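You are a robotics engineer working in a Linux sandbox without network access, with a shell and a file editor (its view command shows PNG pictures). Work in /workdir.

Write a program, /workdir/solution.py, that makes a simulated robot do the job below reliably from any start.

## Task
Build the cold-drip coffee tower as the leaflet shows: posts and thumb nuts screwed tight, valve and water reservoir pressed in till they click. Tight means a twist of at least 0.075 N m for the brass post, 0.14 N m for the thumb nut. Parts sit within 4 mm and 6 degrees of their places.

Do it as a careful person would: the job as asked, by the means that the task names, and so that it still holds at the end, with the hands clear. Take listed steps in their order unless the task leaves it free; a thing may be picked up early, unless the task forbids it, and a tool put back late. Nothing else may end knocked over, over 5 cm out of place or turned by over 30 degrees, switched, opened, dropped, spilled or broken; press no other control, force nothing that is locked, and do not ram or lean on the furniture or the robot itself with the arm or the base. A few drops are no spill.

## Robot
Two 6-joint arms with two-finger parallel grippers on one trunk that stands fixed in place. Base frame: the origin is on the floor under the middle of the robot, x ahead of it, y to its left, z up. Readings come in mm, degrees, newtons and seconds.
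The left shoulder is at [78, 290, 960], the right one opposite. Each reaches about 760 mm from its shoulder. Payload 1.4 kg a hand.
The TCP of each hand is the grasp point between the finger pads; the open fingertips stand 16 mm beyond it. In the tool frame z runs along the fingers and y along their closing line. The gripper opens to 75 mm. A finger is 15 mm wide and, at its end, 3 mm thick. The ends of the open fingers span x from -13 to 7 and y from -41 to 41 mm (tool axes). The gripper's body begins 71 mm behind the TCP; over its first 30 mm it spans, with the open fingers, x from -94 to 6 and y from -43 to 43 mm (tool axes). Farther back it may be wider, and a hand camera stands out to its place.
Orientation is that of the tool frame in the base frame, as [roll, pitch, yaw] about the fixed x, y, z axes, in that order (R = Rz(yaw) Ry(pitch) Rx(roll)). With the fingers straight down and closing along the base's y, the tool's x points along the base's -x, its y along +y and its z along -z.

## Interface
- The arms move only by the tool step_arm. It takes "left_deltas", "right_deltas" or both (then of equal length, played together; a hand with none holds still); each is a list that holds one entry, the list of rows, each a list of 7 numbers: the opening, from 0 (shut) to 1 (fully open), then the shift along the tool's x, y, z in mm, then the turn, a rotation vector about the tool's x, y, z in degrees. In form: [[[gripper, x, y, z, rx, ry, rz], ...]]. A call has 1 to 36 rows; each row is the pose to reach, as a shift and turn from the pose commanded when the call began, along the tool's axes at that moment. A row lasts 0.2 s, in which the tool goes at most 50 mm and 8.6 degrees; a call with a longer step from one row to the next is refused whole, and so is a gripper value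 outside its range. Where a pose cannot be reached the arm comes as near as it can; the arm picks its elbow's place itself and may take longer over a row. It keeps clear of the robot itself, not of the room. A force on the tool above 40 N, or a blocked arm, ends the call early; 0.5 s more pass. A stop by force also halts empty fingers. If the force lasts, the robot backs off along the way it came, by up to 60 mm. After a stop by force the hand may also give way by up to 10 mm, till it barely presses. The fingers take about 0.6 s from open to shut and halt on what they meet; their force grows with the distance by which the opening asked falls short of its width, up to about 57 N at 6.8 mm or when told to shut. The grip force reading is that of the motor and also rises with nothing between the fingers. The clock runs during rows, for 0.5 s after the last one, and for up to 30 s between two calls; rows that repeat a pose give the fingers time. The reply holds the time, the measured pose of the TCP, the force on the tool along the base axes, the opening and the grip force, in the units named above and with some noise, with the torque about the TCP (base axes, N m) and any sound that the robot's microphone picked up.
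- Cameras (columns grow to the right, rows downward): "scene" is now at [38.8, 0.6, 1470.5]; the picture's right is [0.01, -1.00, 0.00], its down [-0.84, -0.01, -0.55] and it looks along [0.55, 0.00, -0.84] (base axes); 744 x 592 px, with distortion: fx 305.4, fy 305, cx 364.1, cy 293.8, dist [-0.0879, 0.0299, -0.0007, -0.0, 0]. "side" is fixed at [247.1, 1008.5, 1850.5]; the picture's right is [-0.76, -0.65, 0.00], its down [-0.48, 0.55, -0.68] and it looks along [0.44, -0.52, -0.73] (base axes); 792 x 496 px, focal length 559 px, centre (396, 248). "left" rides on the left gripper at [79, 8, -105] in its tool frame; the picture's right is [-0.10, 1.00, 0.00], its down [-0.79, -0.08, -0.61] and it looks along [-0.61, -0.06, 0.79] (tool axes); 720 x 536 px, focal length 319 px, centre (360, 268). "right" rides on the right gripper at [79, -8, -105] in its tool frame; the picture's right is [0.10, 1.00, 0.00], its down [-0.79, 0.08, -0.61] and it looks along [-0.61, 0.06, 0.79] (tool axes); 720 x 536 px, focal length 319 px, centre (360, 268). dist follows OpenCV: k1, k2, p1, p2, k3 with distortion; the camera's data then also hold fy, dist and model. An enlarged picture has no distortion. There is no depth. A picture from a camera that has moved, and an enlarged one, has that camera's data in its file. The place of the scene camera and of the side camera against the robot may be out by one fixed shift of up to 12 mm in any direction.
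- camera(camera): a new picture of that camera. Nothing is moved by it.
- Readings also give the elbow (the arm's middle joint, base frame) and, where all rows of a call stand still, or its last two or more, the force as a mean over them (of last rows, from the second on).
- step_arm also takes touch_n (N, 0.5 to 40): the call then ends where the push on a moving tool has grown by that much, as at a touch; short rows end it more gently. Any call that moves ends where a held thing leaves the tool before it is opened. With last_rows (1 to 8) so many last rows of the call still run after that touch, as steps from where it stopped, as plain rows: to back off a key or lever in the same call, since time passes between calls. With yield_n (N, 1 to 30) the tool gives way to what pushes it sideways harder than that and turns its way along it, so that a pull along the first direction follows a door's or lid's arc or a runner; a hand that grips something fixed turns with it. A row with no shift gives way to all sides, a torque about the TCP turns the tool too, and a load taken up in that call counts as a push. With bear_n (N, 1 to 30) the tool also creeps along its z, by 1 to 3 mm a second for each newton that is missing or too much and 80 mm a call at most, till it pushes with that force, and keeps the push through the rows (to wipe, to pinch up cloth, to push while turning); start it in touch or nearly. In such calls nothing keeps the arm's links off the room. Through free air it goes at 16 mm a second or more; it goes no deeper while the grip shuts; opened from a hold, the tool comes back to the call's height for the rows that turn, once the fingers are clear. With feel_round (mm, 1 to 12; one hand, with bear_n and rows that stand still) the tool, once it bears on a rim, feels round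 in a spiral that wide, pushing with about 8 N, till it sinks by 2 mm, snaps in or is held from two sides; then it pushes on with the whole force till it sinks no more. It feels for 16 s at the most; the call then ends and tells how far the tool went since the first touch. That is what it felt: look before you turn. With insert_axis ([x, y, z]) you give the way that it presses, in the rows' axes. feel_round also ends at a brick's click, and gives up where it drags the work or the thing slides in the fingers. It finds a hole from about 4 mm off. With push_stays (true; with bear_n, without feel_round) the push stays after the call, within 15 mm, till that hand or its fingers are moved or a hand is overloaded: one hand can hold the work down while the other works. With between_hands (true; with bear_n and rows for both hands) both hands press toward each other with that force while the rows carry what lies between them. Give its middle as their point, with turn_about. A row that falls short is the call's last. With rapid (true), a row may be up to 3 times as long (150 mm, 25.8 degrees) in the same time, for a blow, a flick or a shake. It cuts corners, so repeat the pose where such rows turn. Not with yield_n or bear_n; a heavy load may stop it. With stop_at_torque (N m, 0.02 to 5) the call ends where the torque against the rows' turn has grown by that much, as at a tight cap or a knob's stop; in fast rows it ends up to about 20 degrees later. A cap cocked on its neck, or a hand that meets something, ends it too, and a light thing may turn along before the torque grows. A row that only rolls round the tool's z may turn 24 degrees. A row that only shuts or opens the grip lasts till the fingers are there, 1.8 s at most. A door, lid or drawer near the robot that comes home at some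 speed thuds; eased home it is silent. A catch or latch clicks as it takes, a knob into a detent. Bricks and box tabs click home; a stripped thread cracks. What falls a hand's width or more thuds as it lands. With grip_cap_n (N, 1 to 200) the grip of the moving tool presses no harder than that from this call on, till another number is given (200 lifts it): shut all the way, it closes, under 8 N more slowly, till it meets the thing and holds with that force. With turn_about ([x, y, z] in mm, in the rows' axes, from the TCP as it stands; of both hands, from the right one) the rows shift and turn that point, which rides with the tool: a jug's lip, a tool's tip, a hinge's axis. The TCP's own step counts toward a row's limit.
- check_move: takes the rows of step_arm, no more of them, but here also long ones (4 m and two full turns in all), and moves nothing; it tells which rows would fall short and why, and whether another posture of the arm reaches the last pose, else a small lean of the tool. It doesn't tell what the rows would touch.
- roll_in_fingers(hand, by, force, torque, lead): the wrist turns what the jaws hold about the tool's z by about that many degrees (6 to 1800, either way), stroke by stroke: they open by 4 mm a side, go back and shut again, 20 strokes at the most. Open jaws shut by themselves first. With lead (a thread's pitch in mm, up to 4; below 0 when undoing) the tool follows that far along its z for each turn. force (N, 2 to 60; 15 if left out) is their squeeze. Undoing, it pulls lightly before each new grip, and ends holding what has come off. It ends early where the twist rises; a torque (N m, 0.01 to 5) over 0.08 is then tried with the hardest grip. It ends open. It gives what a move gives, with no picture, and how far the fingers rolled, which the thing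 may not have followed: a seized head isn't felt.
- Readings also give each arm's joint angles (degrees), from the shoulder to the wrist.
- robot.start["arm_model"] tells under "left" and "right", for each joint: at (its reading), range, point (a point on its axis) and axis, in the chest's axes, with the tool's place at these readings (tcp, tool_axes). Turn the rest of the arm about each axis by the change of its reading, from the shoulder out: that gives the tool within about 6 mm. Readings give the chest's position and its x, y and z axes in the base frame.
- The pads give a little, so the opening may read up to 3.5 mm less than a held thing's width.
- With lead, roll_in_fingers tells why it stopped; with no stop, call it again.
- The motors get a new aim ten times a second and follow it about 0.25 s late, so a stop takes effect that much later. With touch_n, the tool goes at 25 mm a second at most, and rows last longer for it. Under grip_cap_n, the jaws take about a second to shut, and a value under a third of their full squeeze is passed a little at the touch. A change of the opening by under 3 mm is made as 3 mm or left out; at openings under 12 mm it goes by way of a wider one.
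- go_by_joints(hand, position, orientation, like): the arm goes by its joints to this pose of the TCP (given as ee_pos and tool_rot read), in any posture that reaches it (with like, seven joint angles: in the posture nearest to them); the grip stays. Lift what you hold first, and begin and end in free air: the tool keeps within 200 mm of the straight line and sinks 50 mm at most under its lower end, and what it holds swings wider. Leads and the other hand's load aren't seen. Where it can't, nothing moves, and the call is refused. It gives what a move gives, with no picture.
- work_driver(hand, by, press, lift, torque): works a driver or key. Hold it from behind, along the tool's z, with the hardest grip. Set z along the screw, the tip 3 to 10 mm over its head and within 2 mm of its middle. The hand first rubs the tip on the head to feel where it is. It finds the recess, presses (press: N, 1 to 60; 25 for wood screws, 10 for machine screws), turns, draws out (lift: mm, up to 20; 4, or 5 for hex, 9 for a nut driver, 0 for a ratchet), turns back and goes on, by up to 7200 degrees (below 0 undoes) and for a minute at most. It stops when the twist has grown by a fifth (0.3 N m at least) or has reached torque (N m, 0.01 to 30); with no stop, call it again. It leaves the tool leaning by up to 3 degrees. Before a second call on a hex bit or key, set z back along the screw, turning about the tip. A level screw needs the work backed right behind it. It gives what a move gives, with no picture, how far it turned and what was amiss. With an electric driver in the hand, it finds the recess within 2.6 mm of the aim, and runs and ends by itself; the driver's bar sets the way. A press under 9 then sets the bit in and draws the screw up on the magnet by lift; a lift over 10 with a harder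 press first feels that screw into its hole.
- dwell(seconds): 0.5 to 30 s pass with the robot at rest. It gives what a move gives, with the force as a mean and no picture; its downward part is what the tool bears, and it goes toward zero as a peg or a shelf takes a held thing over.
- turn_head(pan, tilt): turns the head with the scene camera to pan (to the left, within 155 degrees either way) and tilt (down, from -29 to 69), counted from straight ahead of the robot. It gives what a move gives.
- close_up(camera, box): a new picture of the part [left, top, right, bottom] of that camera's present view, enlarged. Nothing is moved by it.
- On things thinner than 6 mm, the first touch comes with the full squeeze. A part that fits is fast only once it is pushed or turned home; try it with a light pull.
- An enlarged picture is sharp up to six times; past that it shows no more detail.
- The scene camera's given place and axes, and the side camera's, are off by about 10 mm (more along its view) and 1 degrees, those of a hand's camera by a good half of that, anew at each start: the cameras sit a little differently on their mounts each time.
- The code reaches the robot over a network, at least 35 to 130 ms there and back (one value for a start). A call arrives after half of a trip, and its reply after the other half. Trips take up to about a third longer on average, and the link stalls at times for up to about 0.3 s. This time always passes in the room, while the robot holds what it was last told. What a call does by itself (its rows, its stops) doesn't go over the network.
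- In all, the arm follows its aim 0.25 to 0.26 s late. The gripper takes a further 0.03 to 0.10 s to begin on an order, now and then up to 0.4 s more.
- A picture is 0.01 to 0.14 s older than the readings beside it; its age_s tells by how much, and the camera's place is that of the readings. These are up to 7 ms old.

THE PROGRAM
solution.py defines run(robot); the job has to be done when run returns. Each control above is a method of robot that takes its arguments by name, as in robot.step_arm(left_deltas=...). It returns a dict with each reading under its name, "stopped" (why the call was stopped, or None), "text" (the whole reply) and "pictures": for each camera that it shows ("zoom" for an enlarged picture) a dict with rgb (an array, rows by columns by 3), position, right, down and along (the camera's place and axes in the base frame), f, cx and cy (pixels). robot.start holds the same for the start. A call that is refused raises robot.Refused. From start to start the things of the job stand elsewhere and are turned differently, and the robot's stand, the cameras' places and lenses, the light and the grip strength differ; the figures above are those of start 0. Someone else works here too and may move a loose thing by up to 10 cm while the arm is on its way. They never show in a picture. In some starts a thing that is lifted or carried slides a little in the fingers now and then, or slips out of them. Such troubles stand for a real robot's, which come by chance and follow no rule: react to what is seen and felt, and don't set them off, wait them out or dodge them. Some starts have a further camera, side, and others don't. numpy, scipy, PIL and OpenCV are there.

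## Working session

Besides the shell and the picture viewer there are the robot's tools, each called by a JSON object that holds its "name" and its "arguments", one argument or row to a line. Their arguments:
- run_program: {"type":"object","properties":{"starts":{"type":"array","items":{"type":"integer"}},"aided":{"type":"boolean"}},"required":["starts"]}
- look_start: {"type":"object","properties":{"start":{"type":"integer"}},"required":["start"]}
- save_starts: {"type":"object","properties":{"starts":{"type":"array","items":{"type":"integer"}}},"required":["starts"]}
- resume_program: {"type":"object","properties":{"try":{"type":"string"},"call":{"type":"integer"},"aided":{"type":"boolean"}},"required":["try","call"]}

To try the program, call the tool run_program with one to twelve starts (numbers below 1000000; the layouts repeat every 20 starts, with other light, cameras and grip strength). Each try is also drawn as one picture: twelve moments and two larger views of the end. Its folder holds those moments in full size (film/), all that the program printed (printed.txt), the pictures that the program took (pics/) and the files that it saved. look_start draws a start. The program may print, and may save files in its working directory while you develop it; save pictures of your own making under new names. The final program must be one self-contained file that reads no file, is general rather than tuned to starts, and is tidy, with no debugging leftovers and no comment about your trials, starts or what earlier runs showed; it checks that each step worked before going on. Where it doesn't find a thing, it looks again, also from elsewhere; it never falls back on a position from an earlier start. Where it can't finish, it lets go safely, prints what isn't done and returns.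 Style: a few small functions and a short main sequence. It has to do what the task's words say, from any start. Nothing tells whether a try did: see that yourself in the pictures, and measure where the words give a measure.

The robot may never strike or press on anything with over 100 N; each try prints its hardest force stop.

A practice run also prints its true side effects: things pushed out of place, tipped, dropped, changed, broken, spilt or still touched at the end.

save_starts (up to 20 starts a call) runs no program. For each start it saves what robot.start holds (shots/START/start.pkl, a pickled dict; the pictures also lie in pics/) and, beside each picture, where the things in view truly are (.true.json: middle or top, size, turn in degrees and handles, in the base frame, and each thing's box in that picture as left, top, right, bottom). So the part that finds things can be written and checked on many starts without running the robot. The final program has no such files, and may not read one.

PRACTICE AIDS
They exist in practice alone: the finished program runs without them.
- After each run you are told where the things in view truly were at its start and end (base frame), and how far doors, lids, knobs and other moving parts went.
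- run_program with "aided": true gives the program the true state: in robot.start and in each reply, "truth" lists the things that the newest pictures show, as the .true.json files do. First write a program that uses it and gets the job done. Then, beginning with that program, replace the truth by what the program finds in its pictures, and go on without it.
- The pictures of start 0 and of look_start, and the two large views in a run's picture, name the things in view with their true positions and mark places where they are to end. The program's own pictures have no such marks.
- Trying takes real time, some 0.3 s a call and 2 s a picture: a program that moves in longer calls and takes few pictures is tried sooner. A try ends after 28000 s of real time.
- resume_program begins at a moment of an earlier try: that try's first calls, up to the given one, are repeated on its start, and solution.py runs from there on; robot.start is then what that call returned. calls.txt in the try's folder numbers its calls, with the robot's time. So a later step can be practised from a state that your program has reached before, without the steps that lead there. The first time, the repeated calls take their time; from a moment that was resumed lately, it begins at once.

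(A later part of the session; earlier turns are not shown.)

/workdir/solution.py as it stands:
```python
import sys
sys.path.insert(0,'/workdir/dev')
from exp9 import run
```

{"name": "run_program", "arguments": {
  "starts": [162,177,163,164,165],
  "aided": true
}}

```text
start 162: the program ran to its end; ended at 1341 s after 753 calls; force stops 0; side effects: none; picture: runs/044_start162/film.png
truly, at the start (base frame, mm): drip tower base middle [567.0, 45.0, 755.0], turned -98.0 degrees; wide-holed shelf middle [446.0, 66.0, 746.0], turned -97.0 degrees; narrow-holed shelf middle [296.0, 58.0, 746.0], turned 80.0 degrees; coffee flask middle [466.0, 217.0, 777.0], turned -178.0 degrees; amber brewing chamber middle [484.0, 344.0, 773.0], turned 90.0 degrees; steel filter middle [397.0, -104.0, 759.0], turned 132.0 degrees; drip spreader middle [612.0, 222.0, 749.0], turned -13.0 degrees; reservoir cover middle [399.0, 333.0, 754.0], turned 178.0 degrees; brass post middle [548.0, -242.0, 876.0], turned -98.0 degrees; thumb nut middle [475.0, -221.0, 776.0], turned -98.0 degrees; brass post middle [538.0, -306.0, 876.0], turned -98.0 degrees; thumb nut middle [466.0, -286.0, 776.0], turned -98.0 degrees; drip valve middle [361.0, 12.0, 756.0], turned -9.0 degrees; water reservoir middle [347.0, 122.0, 768.0], turned 163.0 degrees; parts block middle [516.0, -217.0, 757.0], turned -98.0 degrees
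truly, at the end (base frame, mm): drip tower base middle [560.0, 47.0, 755.0], turned -94.0 degrees; wide-holed shelf middle [561.0, 47.0, 856.0], turned -94.0 degrees; narrow-holed shelf middle [296.0, 58.0, 746.0], turned 80.0 degrees; coffee flask middle [561.0, 46.0, 797.0], turned -164.0 degrees; amber brewing chamber middle [562.0, 47.0, 879.0], turned 43.0 degrees; steel filter middle [397.0, -104.0, 759.0], turned 132.0 degrees; drip spreader middle [609.0, 223.0, 749.0], turned -21.0 degrees; reservoir cover middle [399.0, 333.0, 754.0], turned 178.0 degrees; brass post middle [565.0, 122.0, 872.0], turned 172.0 degrees; thumb nut middle [474.0, -221.0, 776.0], turned -98.0 degrees; brass post middle [555.0, -28.0, 872.0], turned -68.0 degrees; thumb nut middle [465.0, -285.0, 776.0], turned -98.0 degrees; drip valve middle [361.0, 12.0, 756.0], turned -9.0 degrees; water reservoir middle [347.0, 122.0, 768.0], turned 163.0 degrees; menu stand middle [428.0, 640.0, 1006.0], turned -106.0 degrees
truly, parts that move: till key seven slides from 0 (shut) to 4 (open) mm: -0 at the start, -0 to -0 on the way, -0 at the end
pos@49:3 pos@353:1 fla@507:2 cha@686:1 Stopping, as enough. Not done: filter, spreader, narrow shelf, nut, nut, valve, reservoir, cover.

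start 177: the program ran to its end; ended at 1158 s after 686 calls; force stops 0; side effects: none; picture: runs/044_start177/film.png
truly, at the start (base frame, mm): drip tower base middle [566.0, -63.0, 755.0], turned -89.0 degrees; wide-holed shelf middle [436.0, -68.0, 746.0], turned -105.0 degrees; narrow-holed shelf middle [321.0, -43.0, 746.0], turned -100.0 degrees; coffee flask middle [330.0, 135.0, 777.0], turned 80.0 degrees; amber brewing chamber middle [333.0, 222.0, 773.0], turned -168.0 degrees; steel filter middle [397.0, -199.0, 759.0], turned 178.0 degrees; drip spreader middle [532.0, 141.0, 749.0], turned -20.0 degrees; reservoir cover middle [441.0, 130.0, 754.0], turned -113.0 degrees; brass post middle [543.0, -319.0, 876.0], turned -92.0 degrees; thumb nut middle [468.0, -306.0, 776.0], turned -92.0 degrees; brass post middle [540.0, -384.0, 876.0], turned -92.0 degrees; thumb nut middle [465.0, -371.0, 776.0], turned -92.0 degrees; drip valve middle [595.0, -225.0, 756.0], turned -97.0 degrees; water reservoir middle [311.0, -244.0, 769.0], turned -176.0 degrees; parts block middle [509.0, -298.0, 757.0], turned -92.0 degrees; leaflet middle [723.0, -383.0, 873.0], turned 88.0 degrees
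truly, at the end (base frame, mm): drip tower base middle [566.0, -63.0, 755.0], turned -89.0 degrees; wide-holed shelf middle [566.0, -64.0, 856.0], turned -89.0 degrees; narrow-holed shelf middle [321.0, -43.0, 746.0], turned -100.0 degrees; coffee flask middle [567.0, -62.0, 797.0], turned 39.0 degrees; amber brewing chamber middle [567.0, -65.0, 879.0], turned 169.0 degrees; steel filter middle [568.0, -65.0, 885.0], turned -171.0 degrees; drip spreader middle [567.0, -65.0, 915.0], turned -30.0 degrees; reservoir cover middle [441.0, 130.0, 754.0], turned -113.0 degrees; brass post middle [565.0, 12.0, 872.0], turned -69.0 degrees; thumb nut middle [468.0, -306.0, 776.0], turned -92.0 degrees; brass post middle [567.0, -138.0, 872.0], turned -61.0 degrees; thumb nut middle [465.0, -371.0, 776.0], turned -93.0 degrees; drip valve middle [595.0, -225.0, 756.0], turned -97.0 degrees; water reservoir middle [311.0, -244.0, 769.0], turned -176.0 degrees; menu stand middle [361.0, 517.0, 1006.0], turned -100.0 degrees
truly, parts that move: till key seven slides from 0 (shut) to 4 (open) mm: -0 at the start, -0 to -0 on the way, -0 at the end; till espresso key slides from 0 (shut) to 4 (open) mm: -0 at the start, -0 to -0 on the way, -0 at the end
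pos@51:1 cha@461:2 fil@545:1 spr@611:1 Stopping, as enough. Not done: narrow shelf, nut, nut, valve, reservoir, cover.

start 163: the program ran to its end; ended at 2020 s after 1088 calls; force stops 0; side effects: none; picture: runs/044_start163/film.png
truly, at the start (base frame, mm): drip tower base middle [573.0, -63.0, 755.0], turned -120.0 degrees; wide-holed shelf middle [469.0, -3.0, 746.0], turned -120.0 degrees; narrow-holed shelf middle [403.0, 87.0, 746.0], turned 48.0 degrees; coffee flask middle [602.0, 84.0, 777.0], turned 151.0 degrees; amber brewing chamber middle [528.0, 119.0, 773.0], turned -124.0 degrees; steel filter middle [281.0, -91.0, 759.0], turned -95.0 degrees; drip spreader middle [460.0, 223.0, 749.0], turned 0.0 degrees; reservoir cover middle [708.0, 179.0, 754.0], turned -75.0 degrees; brass post middle [442.0, -284.0, 876.0], turned -120.0 degrees; thumb nut middle [382.0, -238.0, 776.0], turned -120.0 degrees; brass post middle [410.0, -340.0, 876.0], turned -120.0 degrees; thumb nut middle [350.0, -294.0, 776.0], turned -120.0 degrees; drip valve middle [389.0, -115.0, 756.0], turned -156.0 degrees; water reservoir middle [414.0, 40.0, 771.0], turned 170.0 degrees; parts block middle [422.0, -249.0, 757.0], turned -120.0 degrees; leaflet middle [573.0, -424.0, 873.0], turned 60.0 degrees
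truly, at the end (base frame, mm): drip tower base middle [573.0, -63.0, 755.0], turned -120.0 degrees; wide-holed shelf middle [573.0, -62.0, 856.0], turned -120.0 degrees; narrow-holed shelf middle [573.0, -62.0, 971.0], turned 60.0 degrees; coffee flask middle [573.0, -62.0, 797.0], turned 172.0 degrees; amber brewing chamber middle [573.0, -63.0, 879.0], turned -145.0 degrees; steel filter middle [571.0, -62.0, 885.0], turned -146.0 degrees; drip spreader middle [573.0, -62.0, 915.0], turned -30.0 degrees; reservoir cover middle [574.0, -62.0, 1081.0], turned 167.0 degrees; brass post middle [610.0, 3.0, 872.0], turned -89.0 degrees; thumb nut middle [610.0, 3.0, 989.0], turned 127.0 degrees; brass post middle [536.0, -128.0, 872.0], turned -89.0 degrees; thumb nut middle [536.0, -128.0, 989.0], turned -120.0 degrees; drip valve middle [573.0, -62.0, 979.0], turned 121.0 degrees; water reservoir middle [573.0, -62.0, 1031.0], turned -171.0 degrees
nut@593:1 val@848:1 res@946:1 cov@1025:1 The tower is built.

start 164: the program ran to its end; ended at 793 s after 314 calls; force stops 0; side effects: dt post1 on the floor; picture: runs/044_start164/film.png
truly, at the start (base frame, mm): drip tower base middle [570.0, -165.0, 755.0], turned -103.0 degrees; wide-holed shelf middle [430.0, -150.0, 746.0], turned -108.0 degrees; narrow-holed shelf middle [293.0, -80.0, 746.0], turned 80.0 degrees; coffee flask middle [445.0, 20.0, 777.0], turned 83.0 degrees; amber brewing chamber middle [419.0, 141.0, 773.0], turned -158.0 degrees; steel filter middle [420.0, -287.0, 759.0], turned 75.0 degrees; drip spreader middle [675.0, 149.0, 749.0], turned 135.0 degrees; reservoir cover middle [581.0, 10.0, 754.0], turned 43.0 degrees; brass post middle [529.0, -449.0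, 876.0], turned -104.0 degrees; thumb nut middle [459.0, -421.0, 776.0], turned -104.0 degrees; brass post middle [513.0, -512.0, 876.0], turned -104.0 degrees; thumb nut middle [443.0, -484.0, 776.0], turned -104.0 degrees; drip valve middle [479.0, -339.0, 766.0], turned -104.0 degrees; water reservoir middle [541.0, -359.0, 792.0], turned -104.0 degrees; parts block middle [500.0, -421.0, 757.0], turned -104.0 degrees
truly, at the end (base frame, mm): drip tower base middle [571.0, -165.0, 755.0], turned -104.0 degrees; wide-holed shelf middle [430.0, -150.0, 746.0], turned -108.0 degrees; narrow-holed shelf middle [293.0, -80.0, 746.0], turned 80.0 degrees; coffee flask middle [445.0, 20.0, 777.0], turned 83.0 degrees; amber brewing chamber middle [419.0, 141.0, 773.0], turned -158.0 degrees; steel filter middle [420.0, -287.0, 759.0], turned 75.0 degrees; drip spreader middle [675.0, 149.0, 749.0], turned 135.0 degrees; reservoir cover middle [581.0, 10.0, 754.0], turned 43.0 degrees; brass post middle [589.0, -92.0, 872.0], turned -65.0 degrees; thumb nut middle [459.0, -421.0, 776.0], turned -104.0 degrees; brass post middle [-133.0, -448.0, 8.0], turned -60.0 degrees; thumb nut middle [443.0, -484.0, 776.0], turned -104.0 degrees; drip valve middle [479.0, -339.0, 766.0], turned -104.0 degrees; water reservoir middle [541.0, -359.0, 791.0], turned -104.0 degrees
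pos@55:1 pos@160:5 Stopping, as the post could not be mounted. Not done: post, flask, wide shelf, chamber, filter, spreader, narrow shelf, nut, nut, valve, reservoir, cover.

start 165: the program ran to its end; ended at 1347 s after 664 calls; force stops 0; side effects: none; picture: runs/044_start165/film.png
truly, at the start (base frame, mm): drip tower base middle [589.0, 80.0, 755.0], turned -85.0 degrees; wide-holed shelf middle [472.0, 92.0, 746.0], turned -91.0 degrees; narrow-holed shelf middle [339.0, -43.0, 746.0], turned 80.0 degrees; coffee flask middle [483.0, 392.0, 777.0], turned 88.0 degrees; amber brewing chamber middle [393.0, 361.0, 773.0], turned 83.0 degrees; steel filter middle [445.0, -35.0, 759.0], turned -92.0 degrees; drip spreader middle [521.0, 273.0, 749.0], turned 178.0 degrees; reservoir cover middle [448.0, 234.0, 754.0], turned 179.0 degrees; brass post middle [584.0, -168.0, 876.0], turned -91.0 degrees; thumb nut middle [510.0, -156.0, 776.0], turned -91.0 degrees; brass post middle [583.0, -233.0, 876.0], turned -91.0 degrees; thumb nut middle [508.0, -221.0, 776.0], turned -91.0 degrees; drip valve middle [645.0, -85.0, 756.0], turned 55.0 degrees; water reservoir middle [346.0, 165.0, 769.0], turned 142.0 degrees; parts block middle [550.0, -147.0, 757.0], turned -91.0 degrees; leaflet middle [775.0, 211.0, 873.0], turned -94.0 degrees
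truly, at the end (base frame, mm): drip tower base middle [588.0, 80.0, 755.0], turned -86.0 degrees; wide-holed shelf middle [587.0, 80.0, 856.0], turned -86.0 degrees; narrow-holed shelf middle [339.0, -43.0, 746.0], turned 80.0 degrees; coffee flask middle [588.0, 78.0, 797.0], turned -6.0 degrees; amber brewing chamber middle [588.0, 79.0, 879.0], turned 53.0 degrees; steel filter middle [589.0, 80.0, 885.0], turned -85.0 degrees; drip spreader middle [636.0, 296.0, 749.0], turned 163.0 degrees; reservoir cover middle [448.0, 234.0, 754.0], turned 179.0 degrees; brass post middle [582.0, 154.0, 872.0], turned -73.0 degrees; thumb nut middle [510.0, -156.0, 776.0], turned -91.0 degrees; brass post middle [593.0, 5.0, 872.0], turned -72.0 degrees; thumb nut middle [508.0, -221.0, 776.0], turned -91.0 degrees; drip valve middle [645.0, -85.0, 756.0], turned 55.0 degrees; water reservoir middle [346.0, 165.0, 769.0], turned 142.0 degrees; menu stand middle [386.0, 664.0, 1006.0], turned -99.0 degrees
truly, parts that move: till key seven slides from 0 (shut) to 4 (open) mm: -0 at the start, -0 to -0 on the way, -0 at the end
fla@283:1 fil@488:5 Stopping, as the filter could not be mounted. Not done: filter, spreader, narrow shelf, nut, nut, valve, reservoir, cover.
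```

```bash
cd /workdir; cp dev/tower_v10.py solution.py; f(){ sed -E 's/ lag \[[^]]*\]//; s/ bias \[[^]]*\]//' | cut -c1-190; }; awk '$1>=505' runs/044_start165/moves.txt | grep "##" | f; echo; awk '$1>=178 && $1<=225' runs/044_start164/moves.txt | f | head -40; echo;  awk '$1>=70 && $1<=353' runs/044_start162/moves.txt | grep -E "TROUBLE|FIND|PLAN" | f; awk '$1>=507 && $1<=620' runs/044_start162/moves.txt | grep -E "TROUBLE|FIND|PLAN" | f;  awk '$1>=461 && $1<=545' runs/044_start177/moves.txt | grep -E "TROUBLE|FIND|PLAN" | f; ls runs/044_start165/views*
```

```text
515 ## TROUBLE dropped ['set_in', 'pass_gate', 'hold_over', 'glide', 'follow', 'send']
517 ## TROUBLE the filter has slipped out of the fingers ['do_step', 'stand_back', 'check_hold', 'still_holds', 'step', 'step']
528 ## FIND filter 1 0.64 17s False true [([589.0, 80.0, 885.0], 0)]
540 ## FIND filter 3 0.48 106s [513. 285. 753.] 115 true [([589.0, 80.0, 885.0], 0)]
540 ## filter aside 201.6 height -104.1 turned 115.1
540 ## PLAN filter 3.8s None
549 ## TROUBLE the left hand did not get its grip ['mount', 'set_in', 'fetch', 'bring_nearer', 'pick', 'grasp']
558 ## FIND spreader 1 0.86 21s [532. 261. 750.] 0 true [([540.0, 255.0, 749.0], 0)]
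558 ## FIND filter 1 0.67 21s False true [([589.0, 80.0, 885.0], 0)]
570 ## FIND filter 3 0.55 104s [543. 263. 753.] 115 true [([589.0, 80.0, 885.0], 0)]
570 ## filter aside 183.7 height -103.7 turned 115.2
570 ## PLAN filter 3.4s [('left', 14, 43, -1, -30), ('right', 10, 11, 43, 38)]
579 ## TROUBLE the left hand did not get its grip ['do_step', 'mount', 'set_in', 'fetch', 'pick', 'grasp']
587 ## FIND spreader 1 0.85 20s [628. 273. 750.] 0 true [([635.0, 269.0, 749.0], 0)]
587 ## FIND filter 1 0.66 20s False true [([589.0, 80.0, 885.0], 0)]
599 ## FIND filter 3 0.51 93s [638. 276. 756.] 107 true [([589.0, 80.0, 885.0], 0)]
599 ## filter aside 193.4 height -103.7 turned 107.0
599 ## PLAN filter 2.9s [('left', 15, 43, -2, -45), ('right', 11, 11, 42, 30)]
606 ## TROUBLE the left hand did not get its grip ['do_step', 'mount', 'set_in', 'fetch', 'pick', 'grasp']
615 ## FIND spreader 1 0.87 34s False true [([636.0, 276.0, 749.0], 0)]
615 ## FIND filter 1 0.58 34s False true [([589.0, 80.0, 885.0], 0)]
627 ## FIND spreader 3 0.78 245s [628. 280. 750.] 1 true [([636.0, 276.0, 749.0], 0)]
627 ## FIND filter 3 0.43 245s [637. 278. 756.] 109 true [([589.0, 80.0, 885.0], 0)]
627 ## filter aside 189.1 height -102.5 turned 109.0
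627 ## PLAN filter 2.4s None
633 ## TROUBLE the filter has been moved ['do_step', 'mount', 'set_in', 'fetch', 'bring_nearer', 'pick']
641 ## FIND filter 1 0.63 15s False true [([589.0, 80.0, 885.0], 0)]
653 ## FIND filter 3 0.47 93s [627. 269. 753.] 115 true [([589.0, 80.0, 885.0], 0)]
653 ## filter aside 191.0 height -104.0 turned 114.4
653 ## PLAN filter 2.4s None
662 ## TROUBLE the left hand did not get its grip ['mount', 'set_in', 'fetch', 'bring_nearer', 'pick', 'grasp']
662 ## TROUBLE the filter could not be mounted ['<module>', 'run', 'run', 'run', 'do_step', 'do_step']

178 364.1 r 6 p [ 512.3 -519.5  870.3] ---+++ gap 15.2 26.2 F [0.2, 0.2, -1.5] [-0.02, -0.03, -0.01]
179 369.2 r 19 p [ 550.8 -243.8  865.5] +++-+- gap 15.2 25.6 F [0.6, 0.1, 0.2] [0.01, 0.01, -0.02]
180 372.5 l 9 p [ 457.1  434.5 1209.3] ++---- gap 75.0 0.1 F [-0.2, 0.3, -0.8] [0.02, -0.04, 0.0]
181 375.6 l 12 p [464.1 -87.  914. ] ++---- gap 75.0 0.0 F [-0.3, 0.5, 0.0] [0.04, 0.0, 0.02]
184 LOOK 0.79 ['right', 'scene', 'left'] left [ 1.37 -1.62  0.52] 0.20 right [ 0.76  0.49 -0.91] 0.38 | base 1120,0.73 [ 0.01 -0.21 -0.02] [ 0.02 -0.02  0.05] | post 182,0.91 [ 0.32 -0.12 -0
185 377.9 r 3 p [ 556.8 -242.6  865.2] +++-+- gap 29.2 0.0 F [-1.7, 1.1, 1.1] [0.0, 0.03, 0.0]
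186 379.2 r 3 p [ 556.9 -242.4  864.9] +++-+- gap 29.2 0.0 F [-0.52, 0.0, 0.6] [0.02, 0.04, 0.02]
186 ## TROUBLE dropped ['set_in', 'pass_gate', 'hold_over', 'glide', 'follow', 'send']
187 382.2 l 11 p [ 542.2  348.2 1136.9] ---+++ gap 75.0 0.0 F [0.1, -0.4, -0.8] [0.0, -0.03, -0.08]
188 384.6 l 9 p [ 215.3  546.2 1286.7] ---+++ gap 75.0 0.1 F [0.2, -0.7, -1.3] [0.04, -0.02, 0.01]
189 388.1 r 8 p [ 559.6 -242.1  868.2] +++-+- gap 8.8 30.4 F [0.24, 0.02, 0.65] [0.02, -0.02, -0.05]
198 LOOK 0.84 ['scene'] | base 588,0.75 [-0.    0.26  0.  ] [ 0.    0.01 -0.01]
198 ## PLAN post 4.7s None
200 LOOK 0.77 ['right', 'scene'] right [-0.38  0.49  0.13] 0.08 | base 740,0.70 [-0.16  0.01  0.01] [ 0.    0.01 -0.04] | post 91,0.72 [ 0.97 -0.08 -1.98] [ 0.03  1.05 -0.04]
200 ## PLAN post 2.3s [('right', 30, 15.8, 84, 20)]
201 431.5 r 26 p [ 265.9 -288.2  816.3] -+++-+ gap 8.8 29.9 F [0.2, 0.2, -0.9] [0.0, -0.03, 0.02]
203 LOOK 0.85 ['right', 'scene'] right [-0.8  -0.92 -2.15] 0.14 | base 89,0.83 [ 0.19 -0.27  0.  ] [-0.   -0.    0.04] | post 155,0.69 [ 0.36  0.14 -0.15] [-0.08  0.19  0.15]
204 434.8 r 10 p [ 264.2 -288.   775.3] +++--+ gap 8.8 30.1 F [-0.4, 0.1, 0.2] [-0.03, -0.01, 0.02]
205 435.8 r 1 p [ 264.2 -288.   775.2] +++--+ gap 17.8 0.0 F [0.52, -0.11, 0.13] [-0.02, -0.02, 0.01]
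206 438.2 r 9 p [ 283.2 -287.5  821.6] +--+-+ gap 17.8 0.0 F [0.0, -0.8, -0.5] [0.03, -0.03, 0.03]
206 ## TROUBLE the post had to be laid better first ['run', 'do_step', 'do_step', 'mount', 'set_in', 'fetch']
207 441.6 r 12 p [ 204.1 -550.2 1289. ] ------ gap 17.8 0.0 F [0.0, 0.9, -2.0] [-0.01, 0.01, -0.06]
214 LOOK 0.79 ['scene'] | base 607,0.78 [-0.1   0.22  0.  ] [-0.01  0.02 -0.04] | block 365,0.90 [-0.09 -0.01  0.  ] [-0.01  0.   -0.04] | wide shelf 340,0.95 [-0.01 -0.01 -0.  ] [-0.  0.  0
214 ## FIND post 1 0.00 52s False true [([588.0, -92.0, 872.0], 0), ([-133.0, -448.0, 8.0], 90)]
215 475.2 l 11 p [ 358.7  139.  1036.8] ++++-+ gap 75.0 0.1 F [-0.4, -0.6, -0.7] [0.01, -0.01, 0.01]
219 LOOK 0.78 ['left'] left [0.49 1.19 0.35] 0.16
220 479.7 l 11 p [ 214.6  546.9 1289.5] ----++ gap 75.0 0.0 F [1.3, 0.0, -0.5] [-0.02, 0.01, 0.03]
221 482.5 r 10 p [ 352.5 -235.4 1040.7] ++++-- gap 17.8 0.1 F [-0.3, -0.4, 0.7] [0.01, -0.05, -0.03]
225 LOOK 0.78 ['right'] right [-0.52  0.54  1.53] 0.08

72 ## TROUBLE dropped ['set_in', 'pass_gate', 'hold_over', 'glide', 'follow', 'send']
74 ## TROUBLE the post has slipped out of the fingers ['do_step', 'stand_back', 'check_hold', 'still_holds', 'step', 'step']
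86 ## FIND post 1 0.90 63s [623. 251. 748.] 90 true [([608.0, 247.0, 764.0], 93), ([538.0, -306.0, 876.0], 0)]
86 ## PLAN post 10.5s [('left', 25, 15.8, 42, 10), ('right', 9, 11, 126, 30)]
96 ## TROUBLE the left hand did not get its grip ['do_step', 'mount', 'set_in', 'fetch', 'pick', 'grasp']
105 ## FIND post 1 0.91 58s [632. 252. 747.] 91 true [([616.0, 246.0, 765.0], 93), ([538.0, -306.0, 876.0], 0)]
105 ## PLAN post 9.4s [('left', 28, 15.8, 34, -30), ('right', 9, 11, 126, 20)]
126 ## TROUBLE the post is not where it was expected ['do_step', 'mount', 'set_in', 'fetch', 'hand_over', 'sight']
150 ## FIND post 1 0.81 54s False true [([535.0, 275.0, 748.0], 90), ([538.0, -306.0, 876.0], 0)]
162 ## FIND post 3 0.81 600s [536. 274. 748.] 90 true [([535.0, 275.0, 748.0], 90), ([538.0, -306.0, 876.0], 0)]
162 ## PLAN post 8.3s [('left', 19, 15.8, 80, 0), ('right', 14, 11, 170, 10)]
517 ## PLAN flask 0.1s [('left', 3, 64, 27, 45)]
522 ## TROUBLE the flask is not where it was expected ['do_step', 'mount', 'set_in', 'fetch', 'pick', 'sight']
530 ## FIND flask 1 0.75 0s [467. 216. 777.] 0 true [([466.0, 217.0, 777.0], 0)]
530 ## PLAN flask 0.1s [('left', 2, 64, 27, 45)]
539 ## TROUBLE dropped ['pick', 'lift_off', 'comes_up', 'glide', 'follow', 'send']
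540 ## TROUBLE the flask has slipped out of the fingers ['do_step', 'stand_back', 'check_hold', 'still_holds', 'step', 'step']
551 ## FIND flask 1 0.73 37s False true [([509.0, 211.0, 777.0], 0)]
563 ## FIND flask 3 0.71 281s [510. 210. 777.] 0 true [([509.0, 211.0, 777.0], 0)]
563 ## PLAN flask 0.1s [('left', 4, 64, 27, 45)]
610 ## PLAN wide shelf 4.6s [('left', 5, 30, 20, 60), ('right', 6, 12, 6, 0)]
472 ## PLAN chamber 0.1s [('right', 2, 52, 46, 45)]
478 ## TROUBLE the chamber is not where it was expected ['do_step', 'mount', 'set_in', 'fetch', 'pick', 'sight']
487 ## FIND chamber 1 0.82 1s [429. 227. 773.] 0 true [([418.0, 224.0, 773.0], 0)]
487 ## PLAN chamber 0.1s [('left', 4, 52, 46, 45)]
497 ## TROUBLE dropped ['pick', 'lift_off', 'comes_up', 'glide', 'follow', 'send']
498 ## TROUBLE the chamber has slipped out of the fingers ['do_step', 'stand_back', 'check_hold', 'still_holds', 'step', 'step']
510 ## FIND chamber 1 0.82 2s [428. 228. 773.] 0 true [([417.0, 224.0, 773.0], 0)]
510 ## PLAN chamber 0.3s [('left', 6, 52, 46, 45)]
runs/044_start165/views528.pkl
runs/044_start165/views540.pkl
runs/044_start165/views558.pkl
runs/044_start165/views570.pkl
runs/044_start165/views587.pkl
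runs/044_start165/views599.pkl
runs/044_start165/views615.pkl
runs/044_start165/views627.pkl
runs/044_start165/views641.pkl
runs/044_start165/views653.pkl
```

```bash
cd /workdir; cmp solution.py dev/tower_v10.py && echo "solution = v10"; wc -l solution.py dev/tower.py; ls dev/src; diff dev/tower_v10.py dev/tower.py
```

```text
solution = v10
  2185 solution.py
  2208 dev/tower.py
  4393 total
10_geometry.py
20_solids.py
25_parts.py
30_vision.py
40_arm.py
45_cell.py
50_grips.py
60_survey.py
70_handling.py
80_fastening.py
90_main.py
1534,1535c1534,1537
<     views = [cell.panorama(cell.head, table_spots(cell))]
<     loose = [part for part in cell.parts if part.parent is None]
---
>     top = [cell.base.middle + (SEATS["cover"].height + 50) * UP] if cell.missing and cell.base in cell.parts else []
>     views = [cell.panorama(cell.head, np.vstack([table_spots(cell), *top]))]
>     clear_view = not any(arm.held for arm in cell.arms)
>     loose = [part for part in cell.parts if part.parent is None and (clear_view or part is cell.base)]
1585,1587c1587,1591
<     """Fits a part that may have slid or turned between the fingers, from many poses."""
<     trials = []
<     for part.T in [pose(rot("y", tilt), (x, 0, z)) @ part.T for x, z, tilt in [(0, 0, 0), *DICE.normal(0, (4, 4, 7), (24, 3))]]:
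---
>     """Fits a part that may have slid, fallen or turned between the fingers, from many poses."""
>     falls = [shift(-depth * part.parent.world[2, :3] * (1, 0, 1)) for depth in range(0, 100, 4)]
>     slides = [pose(rot("y", tilt), (x, 0, z)) for x, z, tilt in DICE.normal(0, (4, 4, 7), (24, 3))]
>     before, trials = part.middle, []
>     for part.T in [move @ part.T for move in falls + slides]:
1589c1593
<         trials.append((agreement({part: match}, 60), part.T))
---
>         trials.append((agreement({part: match}, 60) - length(part.middle - before) / 700, part.T))
1635a1640,1644
> def back_off(arm):
>     """Lets go of the held part where it is."""
>     release(Reach(0, arm, held_grip(arm), None, -50 * arm.hand.world[:3, 2]))
> 
> 
1650c1659
<     release(Reach(0, arm, held_grip(arm), None, -50 * arm.hand.world[:3, 2]))
---
>     back_off(arm)
1777a1787,1788
>     else:
>         cell.doubted = None if part.parent else part
1903a1915,1927
> def check_hold(cell, arm):
>     """Checks that the hand still has its part; one that has fallen onto something between the fingers is left there."""
>     part, before = arm.held, arm.held.middle
>     if arm.still_holds():
>         find_in_hand(cell, cell.look(arm, before), part)
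>         supports = [body for body in cell.parts + cell.furniture if body is not part]
>         if before[2] - part.middle[2] > 10 and apart([part], supports) < 5:
>             back_off(arm)
>     else:
>         cell.lose(part)
>         arm.held = None
> 
> 
1907,1909c1931,1932
<         if arm.held and not arm.still_holds():
<             cell.lose(arm.held)
<             arm.held = None
---
>         if arm.held:
>             check_hold(cell, arm)
```

```bash
cd /workdir/dev; cat src/70_handling.py; cat src/90_main.py
```

```text
# ---------------------------------------------------------------- handling the parts

TIGHT, CLICKS = {"post": 0.075, "nut": 0.14}, ("valve", "reservoir")  # the twist asked for (N m); what is pressed in
Seat = collections.namedtuple("Seat", "height rest gates")

# A part's height over the base's top, how much higher it rests till it is screwed or pressed home,
# and the heights over its seat at which it meets something that it has to be lined up with.
SEATS = {"post": Seat(0, 4, [11.5]), "flask": Seat(0, 0, [6]), "wide shelf": Seat(90, 0, [134, 116]),
         "chamber": Seat(86, 0, [16]), "filter": Seat(105, 0, [47]), "spreader": Seat(145, 0, [7]),
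         "narrow shelf": Seat(205, 0, [19]), "nut": Seat(217.5, 6, [7.5]), "valve": Seat(195.3, 2, [18]),
         "reservoir": Seat(228.4, 2, [15]), "cover": Seat(306.5, 0, [7])}
HOLDERS = {"chamber": "wide shelf", "filter": "chamber", "spreader": "chamber", "valve": "narrow shelf", "reservoir": "valve",
           "cover": "reservoir"}

# How far a part may have shifted (mm) and turned (degrees) since it was last seen.
HELD, RESTING = np.array([2, 1, 2, 2, 3, 2]), np.array([2, 2, 2, 2, 2, 2])
NUDGED, LOOSE_FIT = np.array([0.7, 0.7, 0.05, 0.05, 0.05, 0.5]), np.array([0.4, 0.4, 0, 0, 0, 0.15])


def watch(cell, arm, point):
    """Brings the other hand to where its camera sees the point from another side."""
    helper, seen_along = arm.partner, bearing(point - arm.camera.world[:3, 3])
    choices = []
    for heading, dip, distance in itertools.product(range(-110, 111, 10), (30, 42, 55, 70), (220, 280, 350, 430)):
        T = tool_pose(point, heading, dip) @ shift(-CAMERA_IN_TOOL - distance * unit([-0.3, 0, 1]))
        q = helper.posture_for(T, 6)
        if q is not None:
            choices.append((distance / 100 + 5 * abs(np.cos(np.radians(heading - seen_along))) + strain([q]) / 4, T, q))
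    near = point + arc(0, 0, 12)[::6] @ np.eye(3)[:2]
    for _, T, q in sorted(choices, key=first):
        hidden = any(body.hides(near, apply(T, CAMERA_IN_TOOL), 2).any() for body in arm.bodies)
        if not hidden and cell.clearance(helper, [q], 75)[0] > 50:
            helper.opening = 75.0
            with contextlib.suppress(NoWay):
                return cell.travel(helper, q)


def find_in_hand(cell, views, part):
    """Fits a part that may have slid, fallen or turned between the fingers, from many poses."""
    falls = [shift(-depth * part.parent.world[2, :3] * (1, 0, 1)) for depth in range(0, 100, 4)]
    slides = [pose(rot("y", tilt), (x, 0, z)) for x, z, tilt in DICE.normal(0, (4, 4, 7), (24, 3))]
    before, trials = part.middle, []
    for part.T in [move @ part.T for move in falls + slides]:
        match = fit(itertools.product(views, [part]), [Unknown(part, HELD, (0, 0, 0))], cell.movables, 6)[part]
        trials.append((agreement({part: match}, 60) - length(part.middle - before) / 700, part.T))
    part.T = max(trials, key=first)[1]


def sight(cell, arm, part, freedom, point=None):
    """Measures a part's pose anew, and the base's with it."""
    point = part.middle if point is None else point
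    tower = [other for other in cell.parts if cell.base in other.chain() and length((point - cell.base.middle)[:2]) < 100]
    freedoms = {other: LOOSE_FIT for other in cell.parts if other.parent is cell.base and other.name not in TIGHT}
    amiss = []
    for reach in (6, 18):
        freedoms.update({cell.base: NUDGED * reach / 6, part: np.multiply(freedom, reach / 6)})
        before = [(body, body.T) for body in [*freedoms, arm.frame, arm.partner.frame]]
        views = cell.look(arm, point)
        if part in amiss and part in (arm.held, arm.partner.held):
            find_in_hand(cell, views, part)
        matches = cell.refit(views, freedoms, reach / 4, reach)
        amiss = [bodies[0] for bodies in ([part], tower) if agreement({b: matches[b] for b in bodies}, 25, 0.6) < cell.strictness]
        if not amiss:
            return
        for body, T in before:
            body.T = T
    raise Trouble(f"the {amiss[0].name} is not where it was expected")


def glance(cell, arm, part, freedom):
    """Like sight, but goes on with what was known where the part does not show well."""
    with contextlib.suppress(Trouble):
        sight(cell, arm, part, freedom)


def grasp(arm, grip, force=30):
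    arm.grip(force)
    arm.heard = ""
    if not -5 < arm.gap - grip.width < 3:
        arm.spread(open_gap(grip))
        raise Trouble(f"the {arm.name} hand did not get its grip")


def release(reach):
    arm = reach.arm
    arm.held.attach(None)
    arm.held = None
    arm.spread(open_gap(reach.grip, RELEASE))
    arm.glide(shift(reach.away) @ arm.hand.world, 10)


def back_off(arm):
    """Lets go of the held part where it is."""
    release(Reach(0, arm, held_grip(arm), None, -50 * arm.hand.world[:3, 2]))


def comes_up(arm, move):
    """Lifts the held part in short steps, and gives up if the hand is held back, so that nothing else is carried off."""
    start, count = arm.hand.world, int(length(move) / 19) + 1
    for goal in (shift(move * (k + 1) / count) @ start for k in range(count)):
        arm.glide(goal, 8)
        if goal[2, 3] - arm.hand.world[2, 3] > 10:
            arm.glide(start, 8)
            return False
    return True


def leave_stuck(cell, arm):
    """Lets go of a part that does not come up; in the tower, its thread or catch has taken."""
    part = arm.held
    back_off(arm)
    x, y, _ = apply(inv(cell.base.world), part.middle)
    if part.name in (*TIGHT, *CLICKS) and abs(x) < 85 and abs(y) < 8:
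        part.attach(cell.base)
    raise Trouble(f"the {part.name} is stuck")


def lift_off(cell, arm):
    """Lifts the part just grasped: straight up, or aslant where something overhangs it."""
    def room(move):
        way = [shift(move * share) @ arm.hand.world for share in (0.15, 0.3, 0.5, 0.75, 1)]
        return min(cell.room(arm, way, [cell.furniture[1]]), 3)

    moves = [PICK_LIFT * UP] + [np.r_[aside, PICK_LIFT] for r in (15, 35, 70) for aside in arc(0, 0, r)[::4]]
    seated = arm.held.world[2, 2] > 0.99 and (arm.held.world[2, 3] > TABLE + 10 or arm.held.name in CLICKS)
    move = moves[0] if seated or room(moves[0]) == 3 else max(moves, key=lambda move: room(move) - length(move) / 50)
    if not comes_up(arm, move):
        leave_stuck(cell, arm)


def pick(cell, part, reach):
    arm, before = reach.arm, part.world
    arm.opening = min(reach.grip.width + 30, 75)
    cell.travel(arm, arm.posture_for(shift(reach.away) @ reach.tool))
    cell.doubted = part
    sight(cell, arm, part, RESTING if cell.attempt else 2 * NUDGED)
    if length(part.middle - part.at(before).middle) > 5:
        raise Trouble(f"the {part.name} has been moved")
    arm.opening = open_gap(reach.grip, reach.spare)
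    tool = part.world @ inv(before) @ reach.tool
    arm.glide(shift(reach.away / 2) @ tool, 15, free=True)
    arm.home_in(tool, 10)
    grasp(arm, reach.grip)
    arm.held, cell.doubted = part, None
    part.attach(arm.hand)
    lift_off(cell, arm)


def hand_over(cell, part, giver, take):
    """Passes the part to the other hand."""
    sight(cell, giver, part, HELD)
    give = Reach(0, giver, held_grip(giver))
    meeting = next(filter(None, (find_meeting(cell, part, give, take) for _ in range(4))), None)
    if not meeting:
        raise Trouble(f"the hands cannot meet at the {part.name}")
    taker, take = take.arm, meeting[1]
    with posed(giver, meeting[0], giver.gap):
        local = inv(part.world) @ take.tool
    cell.travel(giver, meeting[0])
    taker.opening = open_gap(take.grip)
    cell.travel(taker, taker.posture_for(shift(take.away) @ take.tool))
    for back in (18, 0):
        sight(cell, taker, part, HELD)
        taker.home_in(part.world @ local @ shift(0, 0, -back), 12)
    grasp(taker, take.grip)
    giver.spread(open_gap(give.grip))
    giver.held, taker.held = None, part
    part.attach(taker.hand)
    giver.glide(giver.hand.world @ shift(0, 0, -50), 12)
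    cell.park(giver)
    sight(cell, taker, part, HELD)


def landings(cell, arm):
    """Yields poses on free spots of the table where the hand can leave its part, each with a Reach; the handiest first."""
    part, others = arm.held, [other for other in cell.parts if other is not arm.held] + cell.furniture[2:]
    upright, lying = restings(part.name)
    poses = (8 * upright)[:36] + sorted(lying[::len(lying) // 60 + 1], key=lambda T: 3 * abs(T[2, 2]) - T[0, 2])
    spots = apply(cell.furniture[1].T, [(x, y, 0) for x in range(70, 300, 20) for y in range(-70, -500 - x, -20)])
    costs = length(spots[:, :2] - (400, 0)) - 5 * np.min([other.distance(spots + 10 * UP, 110) for other in others], 0)
    for (rise, room), T in itertools.product([(4, 1.2), (20, -1), (45, -4)], poses):
        places = (shift(spot) @ T for spot in spots[np.argsort(DICE.normal(costs, 40))])
        for place in itertools.islice((place for place in places if apart([part.at(place)], others) > 15), 10):
            reach = find_reach(cell, arm, held_grip(arm), part, shift(0, 0, rise) @ place, PICK_LIFT, RELEASE, room)
            if reach:
                yield place, reach
                break


def put_down(cell, arm, *errand):
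    """Lays the held part on the table; if its goal and lift are given, where it can be taken there from."""
    def leads_on(landing):
        with supposing(part, T=landing[0], parent=None), supposing(arm, held=None):
            return not errand or plan_grips(cell, part, *errand)

    part = arm.held
    glance(cell, arm, part, HELD)
    choices = itertools.chain(filter(leads_on, itertools.islice(landings(cell, arm), 20)), landings(cell, arm))
    for _, reach in choices:
        cell.travel(arm, arm.posture_for(shift(0, 0, PICK_LIFT) @ reach.tool))
        glance(cell, arm, part, HELD)
        arm.glide(shift(0, 0, -5) @ reach.tool, 6)
        return release(reach)
    raise Trouble(f"there is no place to put the {part.name} down")


def drag_out(cell, part):
    """Slides a low part toward the free middle of the table, with the shut fingertips on it; tells whether it could."""
    column = part.middle + np.outer(np.arange(20, -10, -0.5), UP)
    touch = column[np.argmax(part.distance(column) < 0.3)]
    others = [other for other in cell.parts if other is not part] + cell.furniture[2:]
    moves, choices = arc(0, 0, 65) @ np.eye(3)[:2], []
    move = min(moves, key=lambda move: length((touch + move)[:2]) - 2 * apart([part.at(shift(move) @ part.T)], others))
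    for arm, heading, (dip, roll) in itertools.product(cell.arms, range(-45, 46, 15), POKES):
        T = tool_pose(touch, bearing(touch - arm_root(arm.side)) + heading, dip, roll) @ shift(-FINGERTIP)
        way = [arm.posture_for(shift(step) @ T, 2.5) for step in (40 * UP, 0 * UP, move, move + 40 * UP)]
        choices.append((strain(way) - dip / 10, arm, T, way))
    for cost, arm, T, way in sorted(choices, key=first):
        if cost < np.inf and cell.clearance(arm, way, 0, [part], 6).min() > 2:
            arm.spread(0)
            cell.travel(arm, way[0])
            sight(cell, arm, part, NUDGED)
            for step in (-4 * UP, move - 4 * UP, move + 40 * UP):
                arm.glide(shift(step) @ T, 6)
            part.T = shift(move) @ part.T
            return True


def bring_nearer(cell, part, goal, lift):
    """Moves a part that lies or is held badly to a better place; the fingers may graze a neighbour to get at it."""
    for spare, room in () if part.parent else ((14, 1.2), (8, 0.5), (14, -0.5), (8, -2), (6, -4)):
        starts = list(reaches(cell, part, part.world, PICK_LIFT, spare, room))
        if starts:
            pick(cell, part, min(starts, key=first))
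            break
        flat = part.name in ("spreader", "cover") and abs(part.T[2, 2]) > 0.99
        if (flat or room < -3 and part.name in PINCHES and part.middle[2] < TABLE + 20) and drag_out(cell, part):
            break
    else:
        cell.doubted = None if part.parent else part
    for arm in cell.arms:
        if arm.held:
            put_down(cell, arm, goal, lift)


def fetch(cell, part, goal, lift):
    """Gets the part into a hand that can take it to its goal, and returns that hand's Reach there."""
    for arm in cell.arms:
        reach = arm.held is part and find_reach(cell, arm, held_grip(arm), part, goal, lift, RELEASE)
        if reach:
            return reach
    plan = plan_grips(cell, part, goal, lift)
    if not plan:
        bring_nearer(cell, part, goal, lift)
        raise Trouble(f"the {part.name} had to be laid better first")
    if plan[0].arm.held is not part:
        pick(cell, part, plan[0])
    for give, take in zip(plan, plan[1:]):
        hand_over(cell, part, give.arm, take)
    arm = plan[-1].arm
    for grip, room in itertools.product((held_grip(arm), plan[-1].grip), (1.2, -0.5)):
        reach = find_reach(cell, arm, grip, part, goal, lift, RELEASE, room)
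        if reach:
            return reach
    raise Trouble(f"the {part.name} sits badly in the hand")


def seat_of(cell, part, x):
    """The pose of the part in the tower, turned as little from its present one as its symmetry allows."""
    place = next((holder.T[:2, 3] for holder in cell.named(HOLDERS.get(part.name)) if holder.parent is cell.base), (x, 0))
    seat, R = cell.base.world @ shift(*place, BASE_TOP + SEATS[part.name].height), part.world[:3, :3]
    if part.name in PINCHES:
        return pose(swing(R[:, 2], seat[:3, 2]) @ R, seat[:3, 3])
    return min((seat @ S for S in symmetries(part.name)), key=lambda T: length(turn_vector(R.T @ T[:3, :3])))


def off_seat(cell, part, x):
    """How far the part is beside its seat and over it (mm), and how far it is turned from it (degrees)."""
    miss = inv(seat_of(cell, part, x)) @ part.world
    ends = np.outer([-1, 1], [0 if part.name in PINCHES else POST_SPAN, 0, 0])
    return length((apply(miss, ends) - ends)[:, :2]).max(), miss[2, 3], length(turn_vector(miss))


def hold_over(cell, arm, x, offset, pace, free):
    """Moves the held part to an offset from its seat."""
    arm.glide(shift(offset) @ seat_of(cell, arm.held, x) @ inv(arm.held.T), pace, free)


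def pass_gate(cell, arm, x, gate, rest):
    """Lowers the held part through a gate, lining it up on the way; where it catches, lifts it and tries again."""
    part = arm.held
    for attempt in range(14):
        if attempt and not comes_up(arm, (gate + 18 - off_seat(cell, part, x)[1]) * UP):
            return
        aim = np.r_[DICE.normal(0, 0.08 * attempt, 2), 0]
        for height in (18, 12, 7, 3.5):
            hold_over(cell, arm, x, aim + (gate + height) * UP, 6, True)
            if height == 12:
                sight(cell, arm, part, HELD, part.world[:3, 3])
        if off_seat(cell, part, x)[0] < 1.6 + 0.2 * attempt:
            hold_over(cell, arm, x, aim + max(gate - 9, rest - 3) * UP, 3, False)
            sight(cell, arm, part, HELD, part.world[:3, 3])
            aside, height, turned = off_seat(cell, part, x)
            if height < max(gate - 4, rest + 2.5) and aside < 3 and turned < 4:
                return
    raise Trouble(f"the {part.name} does not go in")


def deepest(cell, part):
    """How near to its seat the fingers can take the filter, down in the chamber."""
    def is_reached(z):
        return any(reaches(cell, part, shift(0, 0, z) @ seat_of(cell, part, 0), SEATS[part.name].gates[0] + 26 - z, RELEASE, 2.5))

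    return next(filter(is_reached, range(8, 20, 3)), 20)


def set_in(cell, part, x):
    """Fetches a part and lowers it onto its seat; returns the Reach of the hand that still holds it."""
    seat = SEATS[part.name]._replace(rest=deepest(cell, part)) if part.name == "filter" else SEATS[part.name]
    lift = seat.gates[0] + min(20, 26 - seat.rest)
    reach = fetch(cell, part, shift(0, 0, seat.rest) @ seat_of(cell, part, x), lift)
    arm = reach.arm
    cell.travel(arm, arm.posture_for(shift(0, 0, lift) @ reach.tool))
    watch(cell, arm, seat_of(cell, part, x)[:3, 3] + seat.gates[0] * UP)
    sight(cell, arm, part, HELD, part.world[:3, 3])
    for gate in seat.gates:
        pass_gate(cell, arm, x, gate, seat.rest)
    for height in np.arange(seat.rest - 1.5, seat.gates[-1] - 9, 36)[::-1]:
        hold_over(cell, arm, x, height * UP, 6, False)
        sight(cell, arm, part, HELD, part.world[:3, 3])
    return reach


def sits(cell, part, x):
    aside, height, turned = off_seat(cell, part, x)
    return aside < 3.5 and abs(height) < 3.5 + SEATS[part.name].rest * (part.name in TIGHT) and turned < 5.5


def check_seat(cell, arm, part, x):
    """Looks whether a part sits in the tower, and from then on counts it as belonging there."""
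    sight(cell, arm, part, RESTING, part.world[:3, 3] + 20 * UP)
    if not sits(cell, part, x):
        raise Trouble(f"the {part.name} does not sit well")
    if part.name not in TIGHT:
        seated = part.at(seat_of(cell, part, x))
        part.T = shift((part.middle - seated.middle) * (1, 1, 0)) @ seated.T
    part.attach(cell.base)


def let_go(cell, reach, x):
    """Leaves the held part in the tower."""
    part = reach.arm.held
    release(reach)
    part.T = shift(0, 0, SEATS[part.name].rest * (part.name in TIGHT)) @ seat_of(cell, part, x)
    check_seat(cell, reach.arm, part, x)


def draw_out(cell, arm):
    """Lifts the held part straight up till it is clear of the other parts."""
    part, others = arm.held, [other for other in cell.parts if other is not arm.held]
    rises = (z for z in range(0, 170, 10) if apart([part.at(shift(0, 0, z) @ part.world)], others) > 6)
    rise = next(rises, 0)
    if rise and not comes_up(arm, max(rise, 30) * UP):
        leave_stuck(cell, arm)


def check_hold(cell, arm):
    """Checks that the hand still has its part; one that has fallen onto something between the fingers is left there."""
    part, before = arm.held, arm.held.middle
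    if arm.still_holds():
        find_in_hand(cell, cell.look(arm, before), part)
        supports = [body for body in cell.parts + cell.furniture if body is not part]
        if before[2] - part.middle[2] > 10 and apart([part], supports) < 5:
            back_off(arm)
    else:
        cell.lose(part)
        arm.held = None


def stand_back(cell):
    """Ends whatever the hands were doing, and takes the empty ones out of the way."""
    for arm in sorted(cell.arms, key=lambda arm: (arm.push, -length(arm.hand.world[:3, 3] - cell.base.middle))):
        if arm.held:
            check_hold(cell, arm)
        if arm.push:
            arm.send([arm.posture] * 6)
        if arm.held:
            draw_out(cell, arm)
            continue
        if arm.gap > arm.opening + 2:
            arm.spread(arm.gap + RELEASE)
        cell.park(arm)


# ---------------------------------------------------------------- the job

# The leaflet's steps: each part, and where along the base it goes.
STEPS = [("post", -POST_SPAN), ("post", POST_SPAN), ("flask", 0), ("wide shelf", 0), ("chamber", 0), ("filter", 0),
         ("spreader", 0), ("narrow shelf", 0), ("nut", -POST_SPAN), ("nut", POST_SPAN), ("valve", 0), ("reservoir", 0),
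         ("cover", 0)]
ATTEMPTS = 14


def get_ready(cell):
    """Clears the view, finds all things, and measures the arms against them."""
    for arm in cell.arms:
        raised = arm.posture + (PARKED - arm.posture) * (0.08, 0.35, 0.35, 0.35, 0.35, 0.35)
        arm.follow(densely([arm.posture, raised, PARKED], 40), 60, free=True)
    survey(cell, cell.panorama(cell.head, cuboid(200, 950, -700, 700, TABLE, TABLE + 100)))
    for arm in cell.arms:
        cell.fit_mount(arm)
        cell.calibrate(arm)
        cell.park(arm)


def choose(cell, name, x):
    """The part for a step: the one that is already in its place or in a hand, or else a loose one."""
    parts = [part for part in cell.named(name) if part.parent is not cell.base or abs(part.T[0, 3] - x) < 10]
    if not parts or cell.base in cell.missing:
        raise Trouble(f"the {'base' if parts else name} is nowhere to be seen")
    return min(parts, key=lambda part: (part.parent is None, length(part.middle - cell.base.middle)))


def mount(cell, part, x):
    """Does what is still left to do till the part is in its place, and fast if it has a thread or a catch."""
    if part.parent is None and part.name not in CLICKS and sits(cell, part, x):
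        arm = cell.arms[cell.attempt % 2]
        watch(cell, arm.partner, part.middle)
        check_seat(cell, arm, part, x)
    if part.parent is not cell.base:
        reach = set_in(cell, part, x)
        if part.name in CLICKS:
            return press_home(cell, reach, x)
        let_go(cell, start_thread(cell, reach, x) if part.name in TIGHT else reach, x)
    if part.name in TIGHT:
        screw(cell, part, x)


def empty_hands(cell):
    for arm in cell.arms:
        if arm.held:
            put_down(cell, arm)
            cell.park(arm)


def do_step(cell, name, x):
    for cell.attempt in range(ATTEMPTS):
        try:
            stand_back(cell)
            if cell.attempt % 4 == 3:
                empty_hands(cell)
            review(cell)
            return mount(cell, choose(cell, name, x), x)
        except (Trouble, cell.robot.Refused) as trouble:
            print(f"Trying the {name} again: {trouble}.")
    raise Trouble(f"the {name} could not be mounted")


def finish(cell):
    """Lays down whatever a hand still holds, and parks the arms."""
    for _ in range(3):
        with contextlib.suppress(Trouble, cell.robot.Refused):
            stand_back(cell)
            empty_hands(cell)


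def run(robot):
    cell, steps = Cell(robot), list(STEPS)
    try:
        get_ready(cell)
        while steps:
            do_step(cell, *steps[0])
            steps.pop(0)
        print("The tower is built.")
    except (Trouble, robot.Refused) as trouble:
        print(f"Stopping, as {trouble}. Not done: {', '.join(name for name, _ in steps)}.")
    finish(cell)
```

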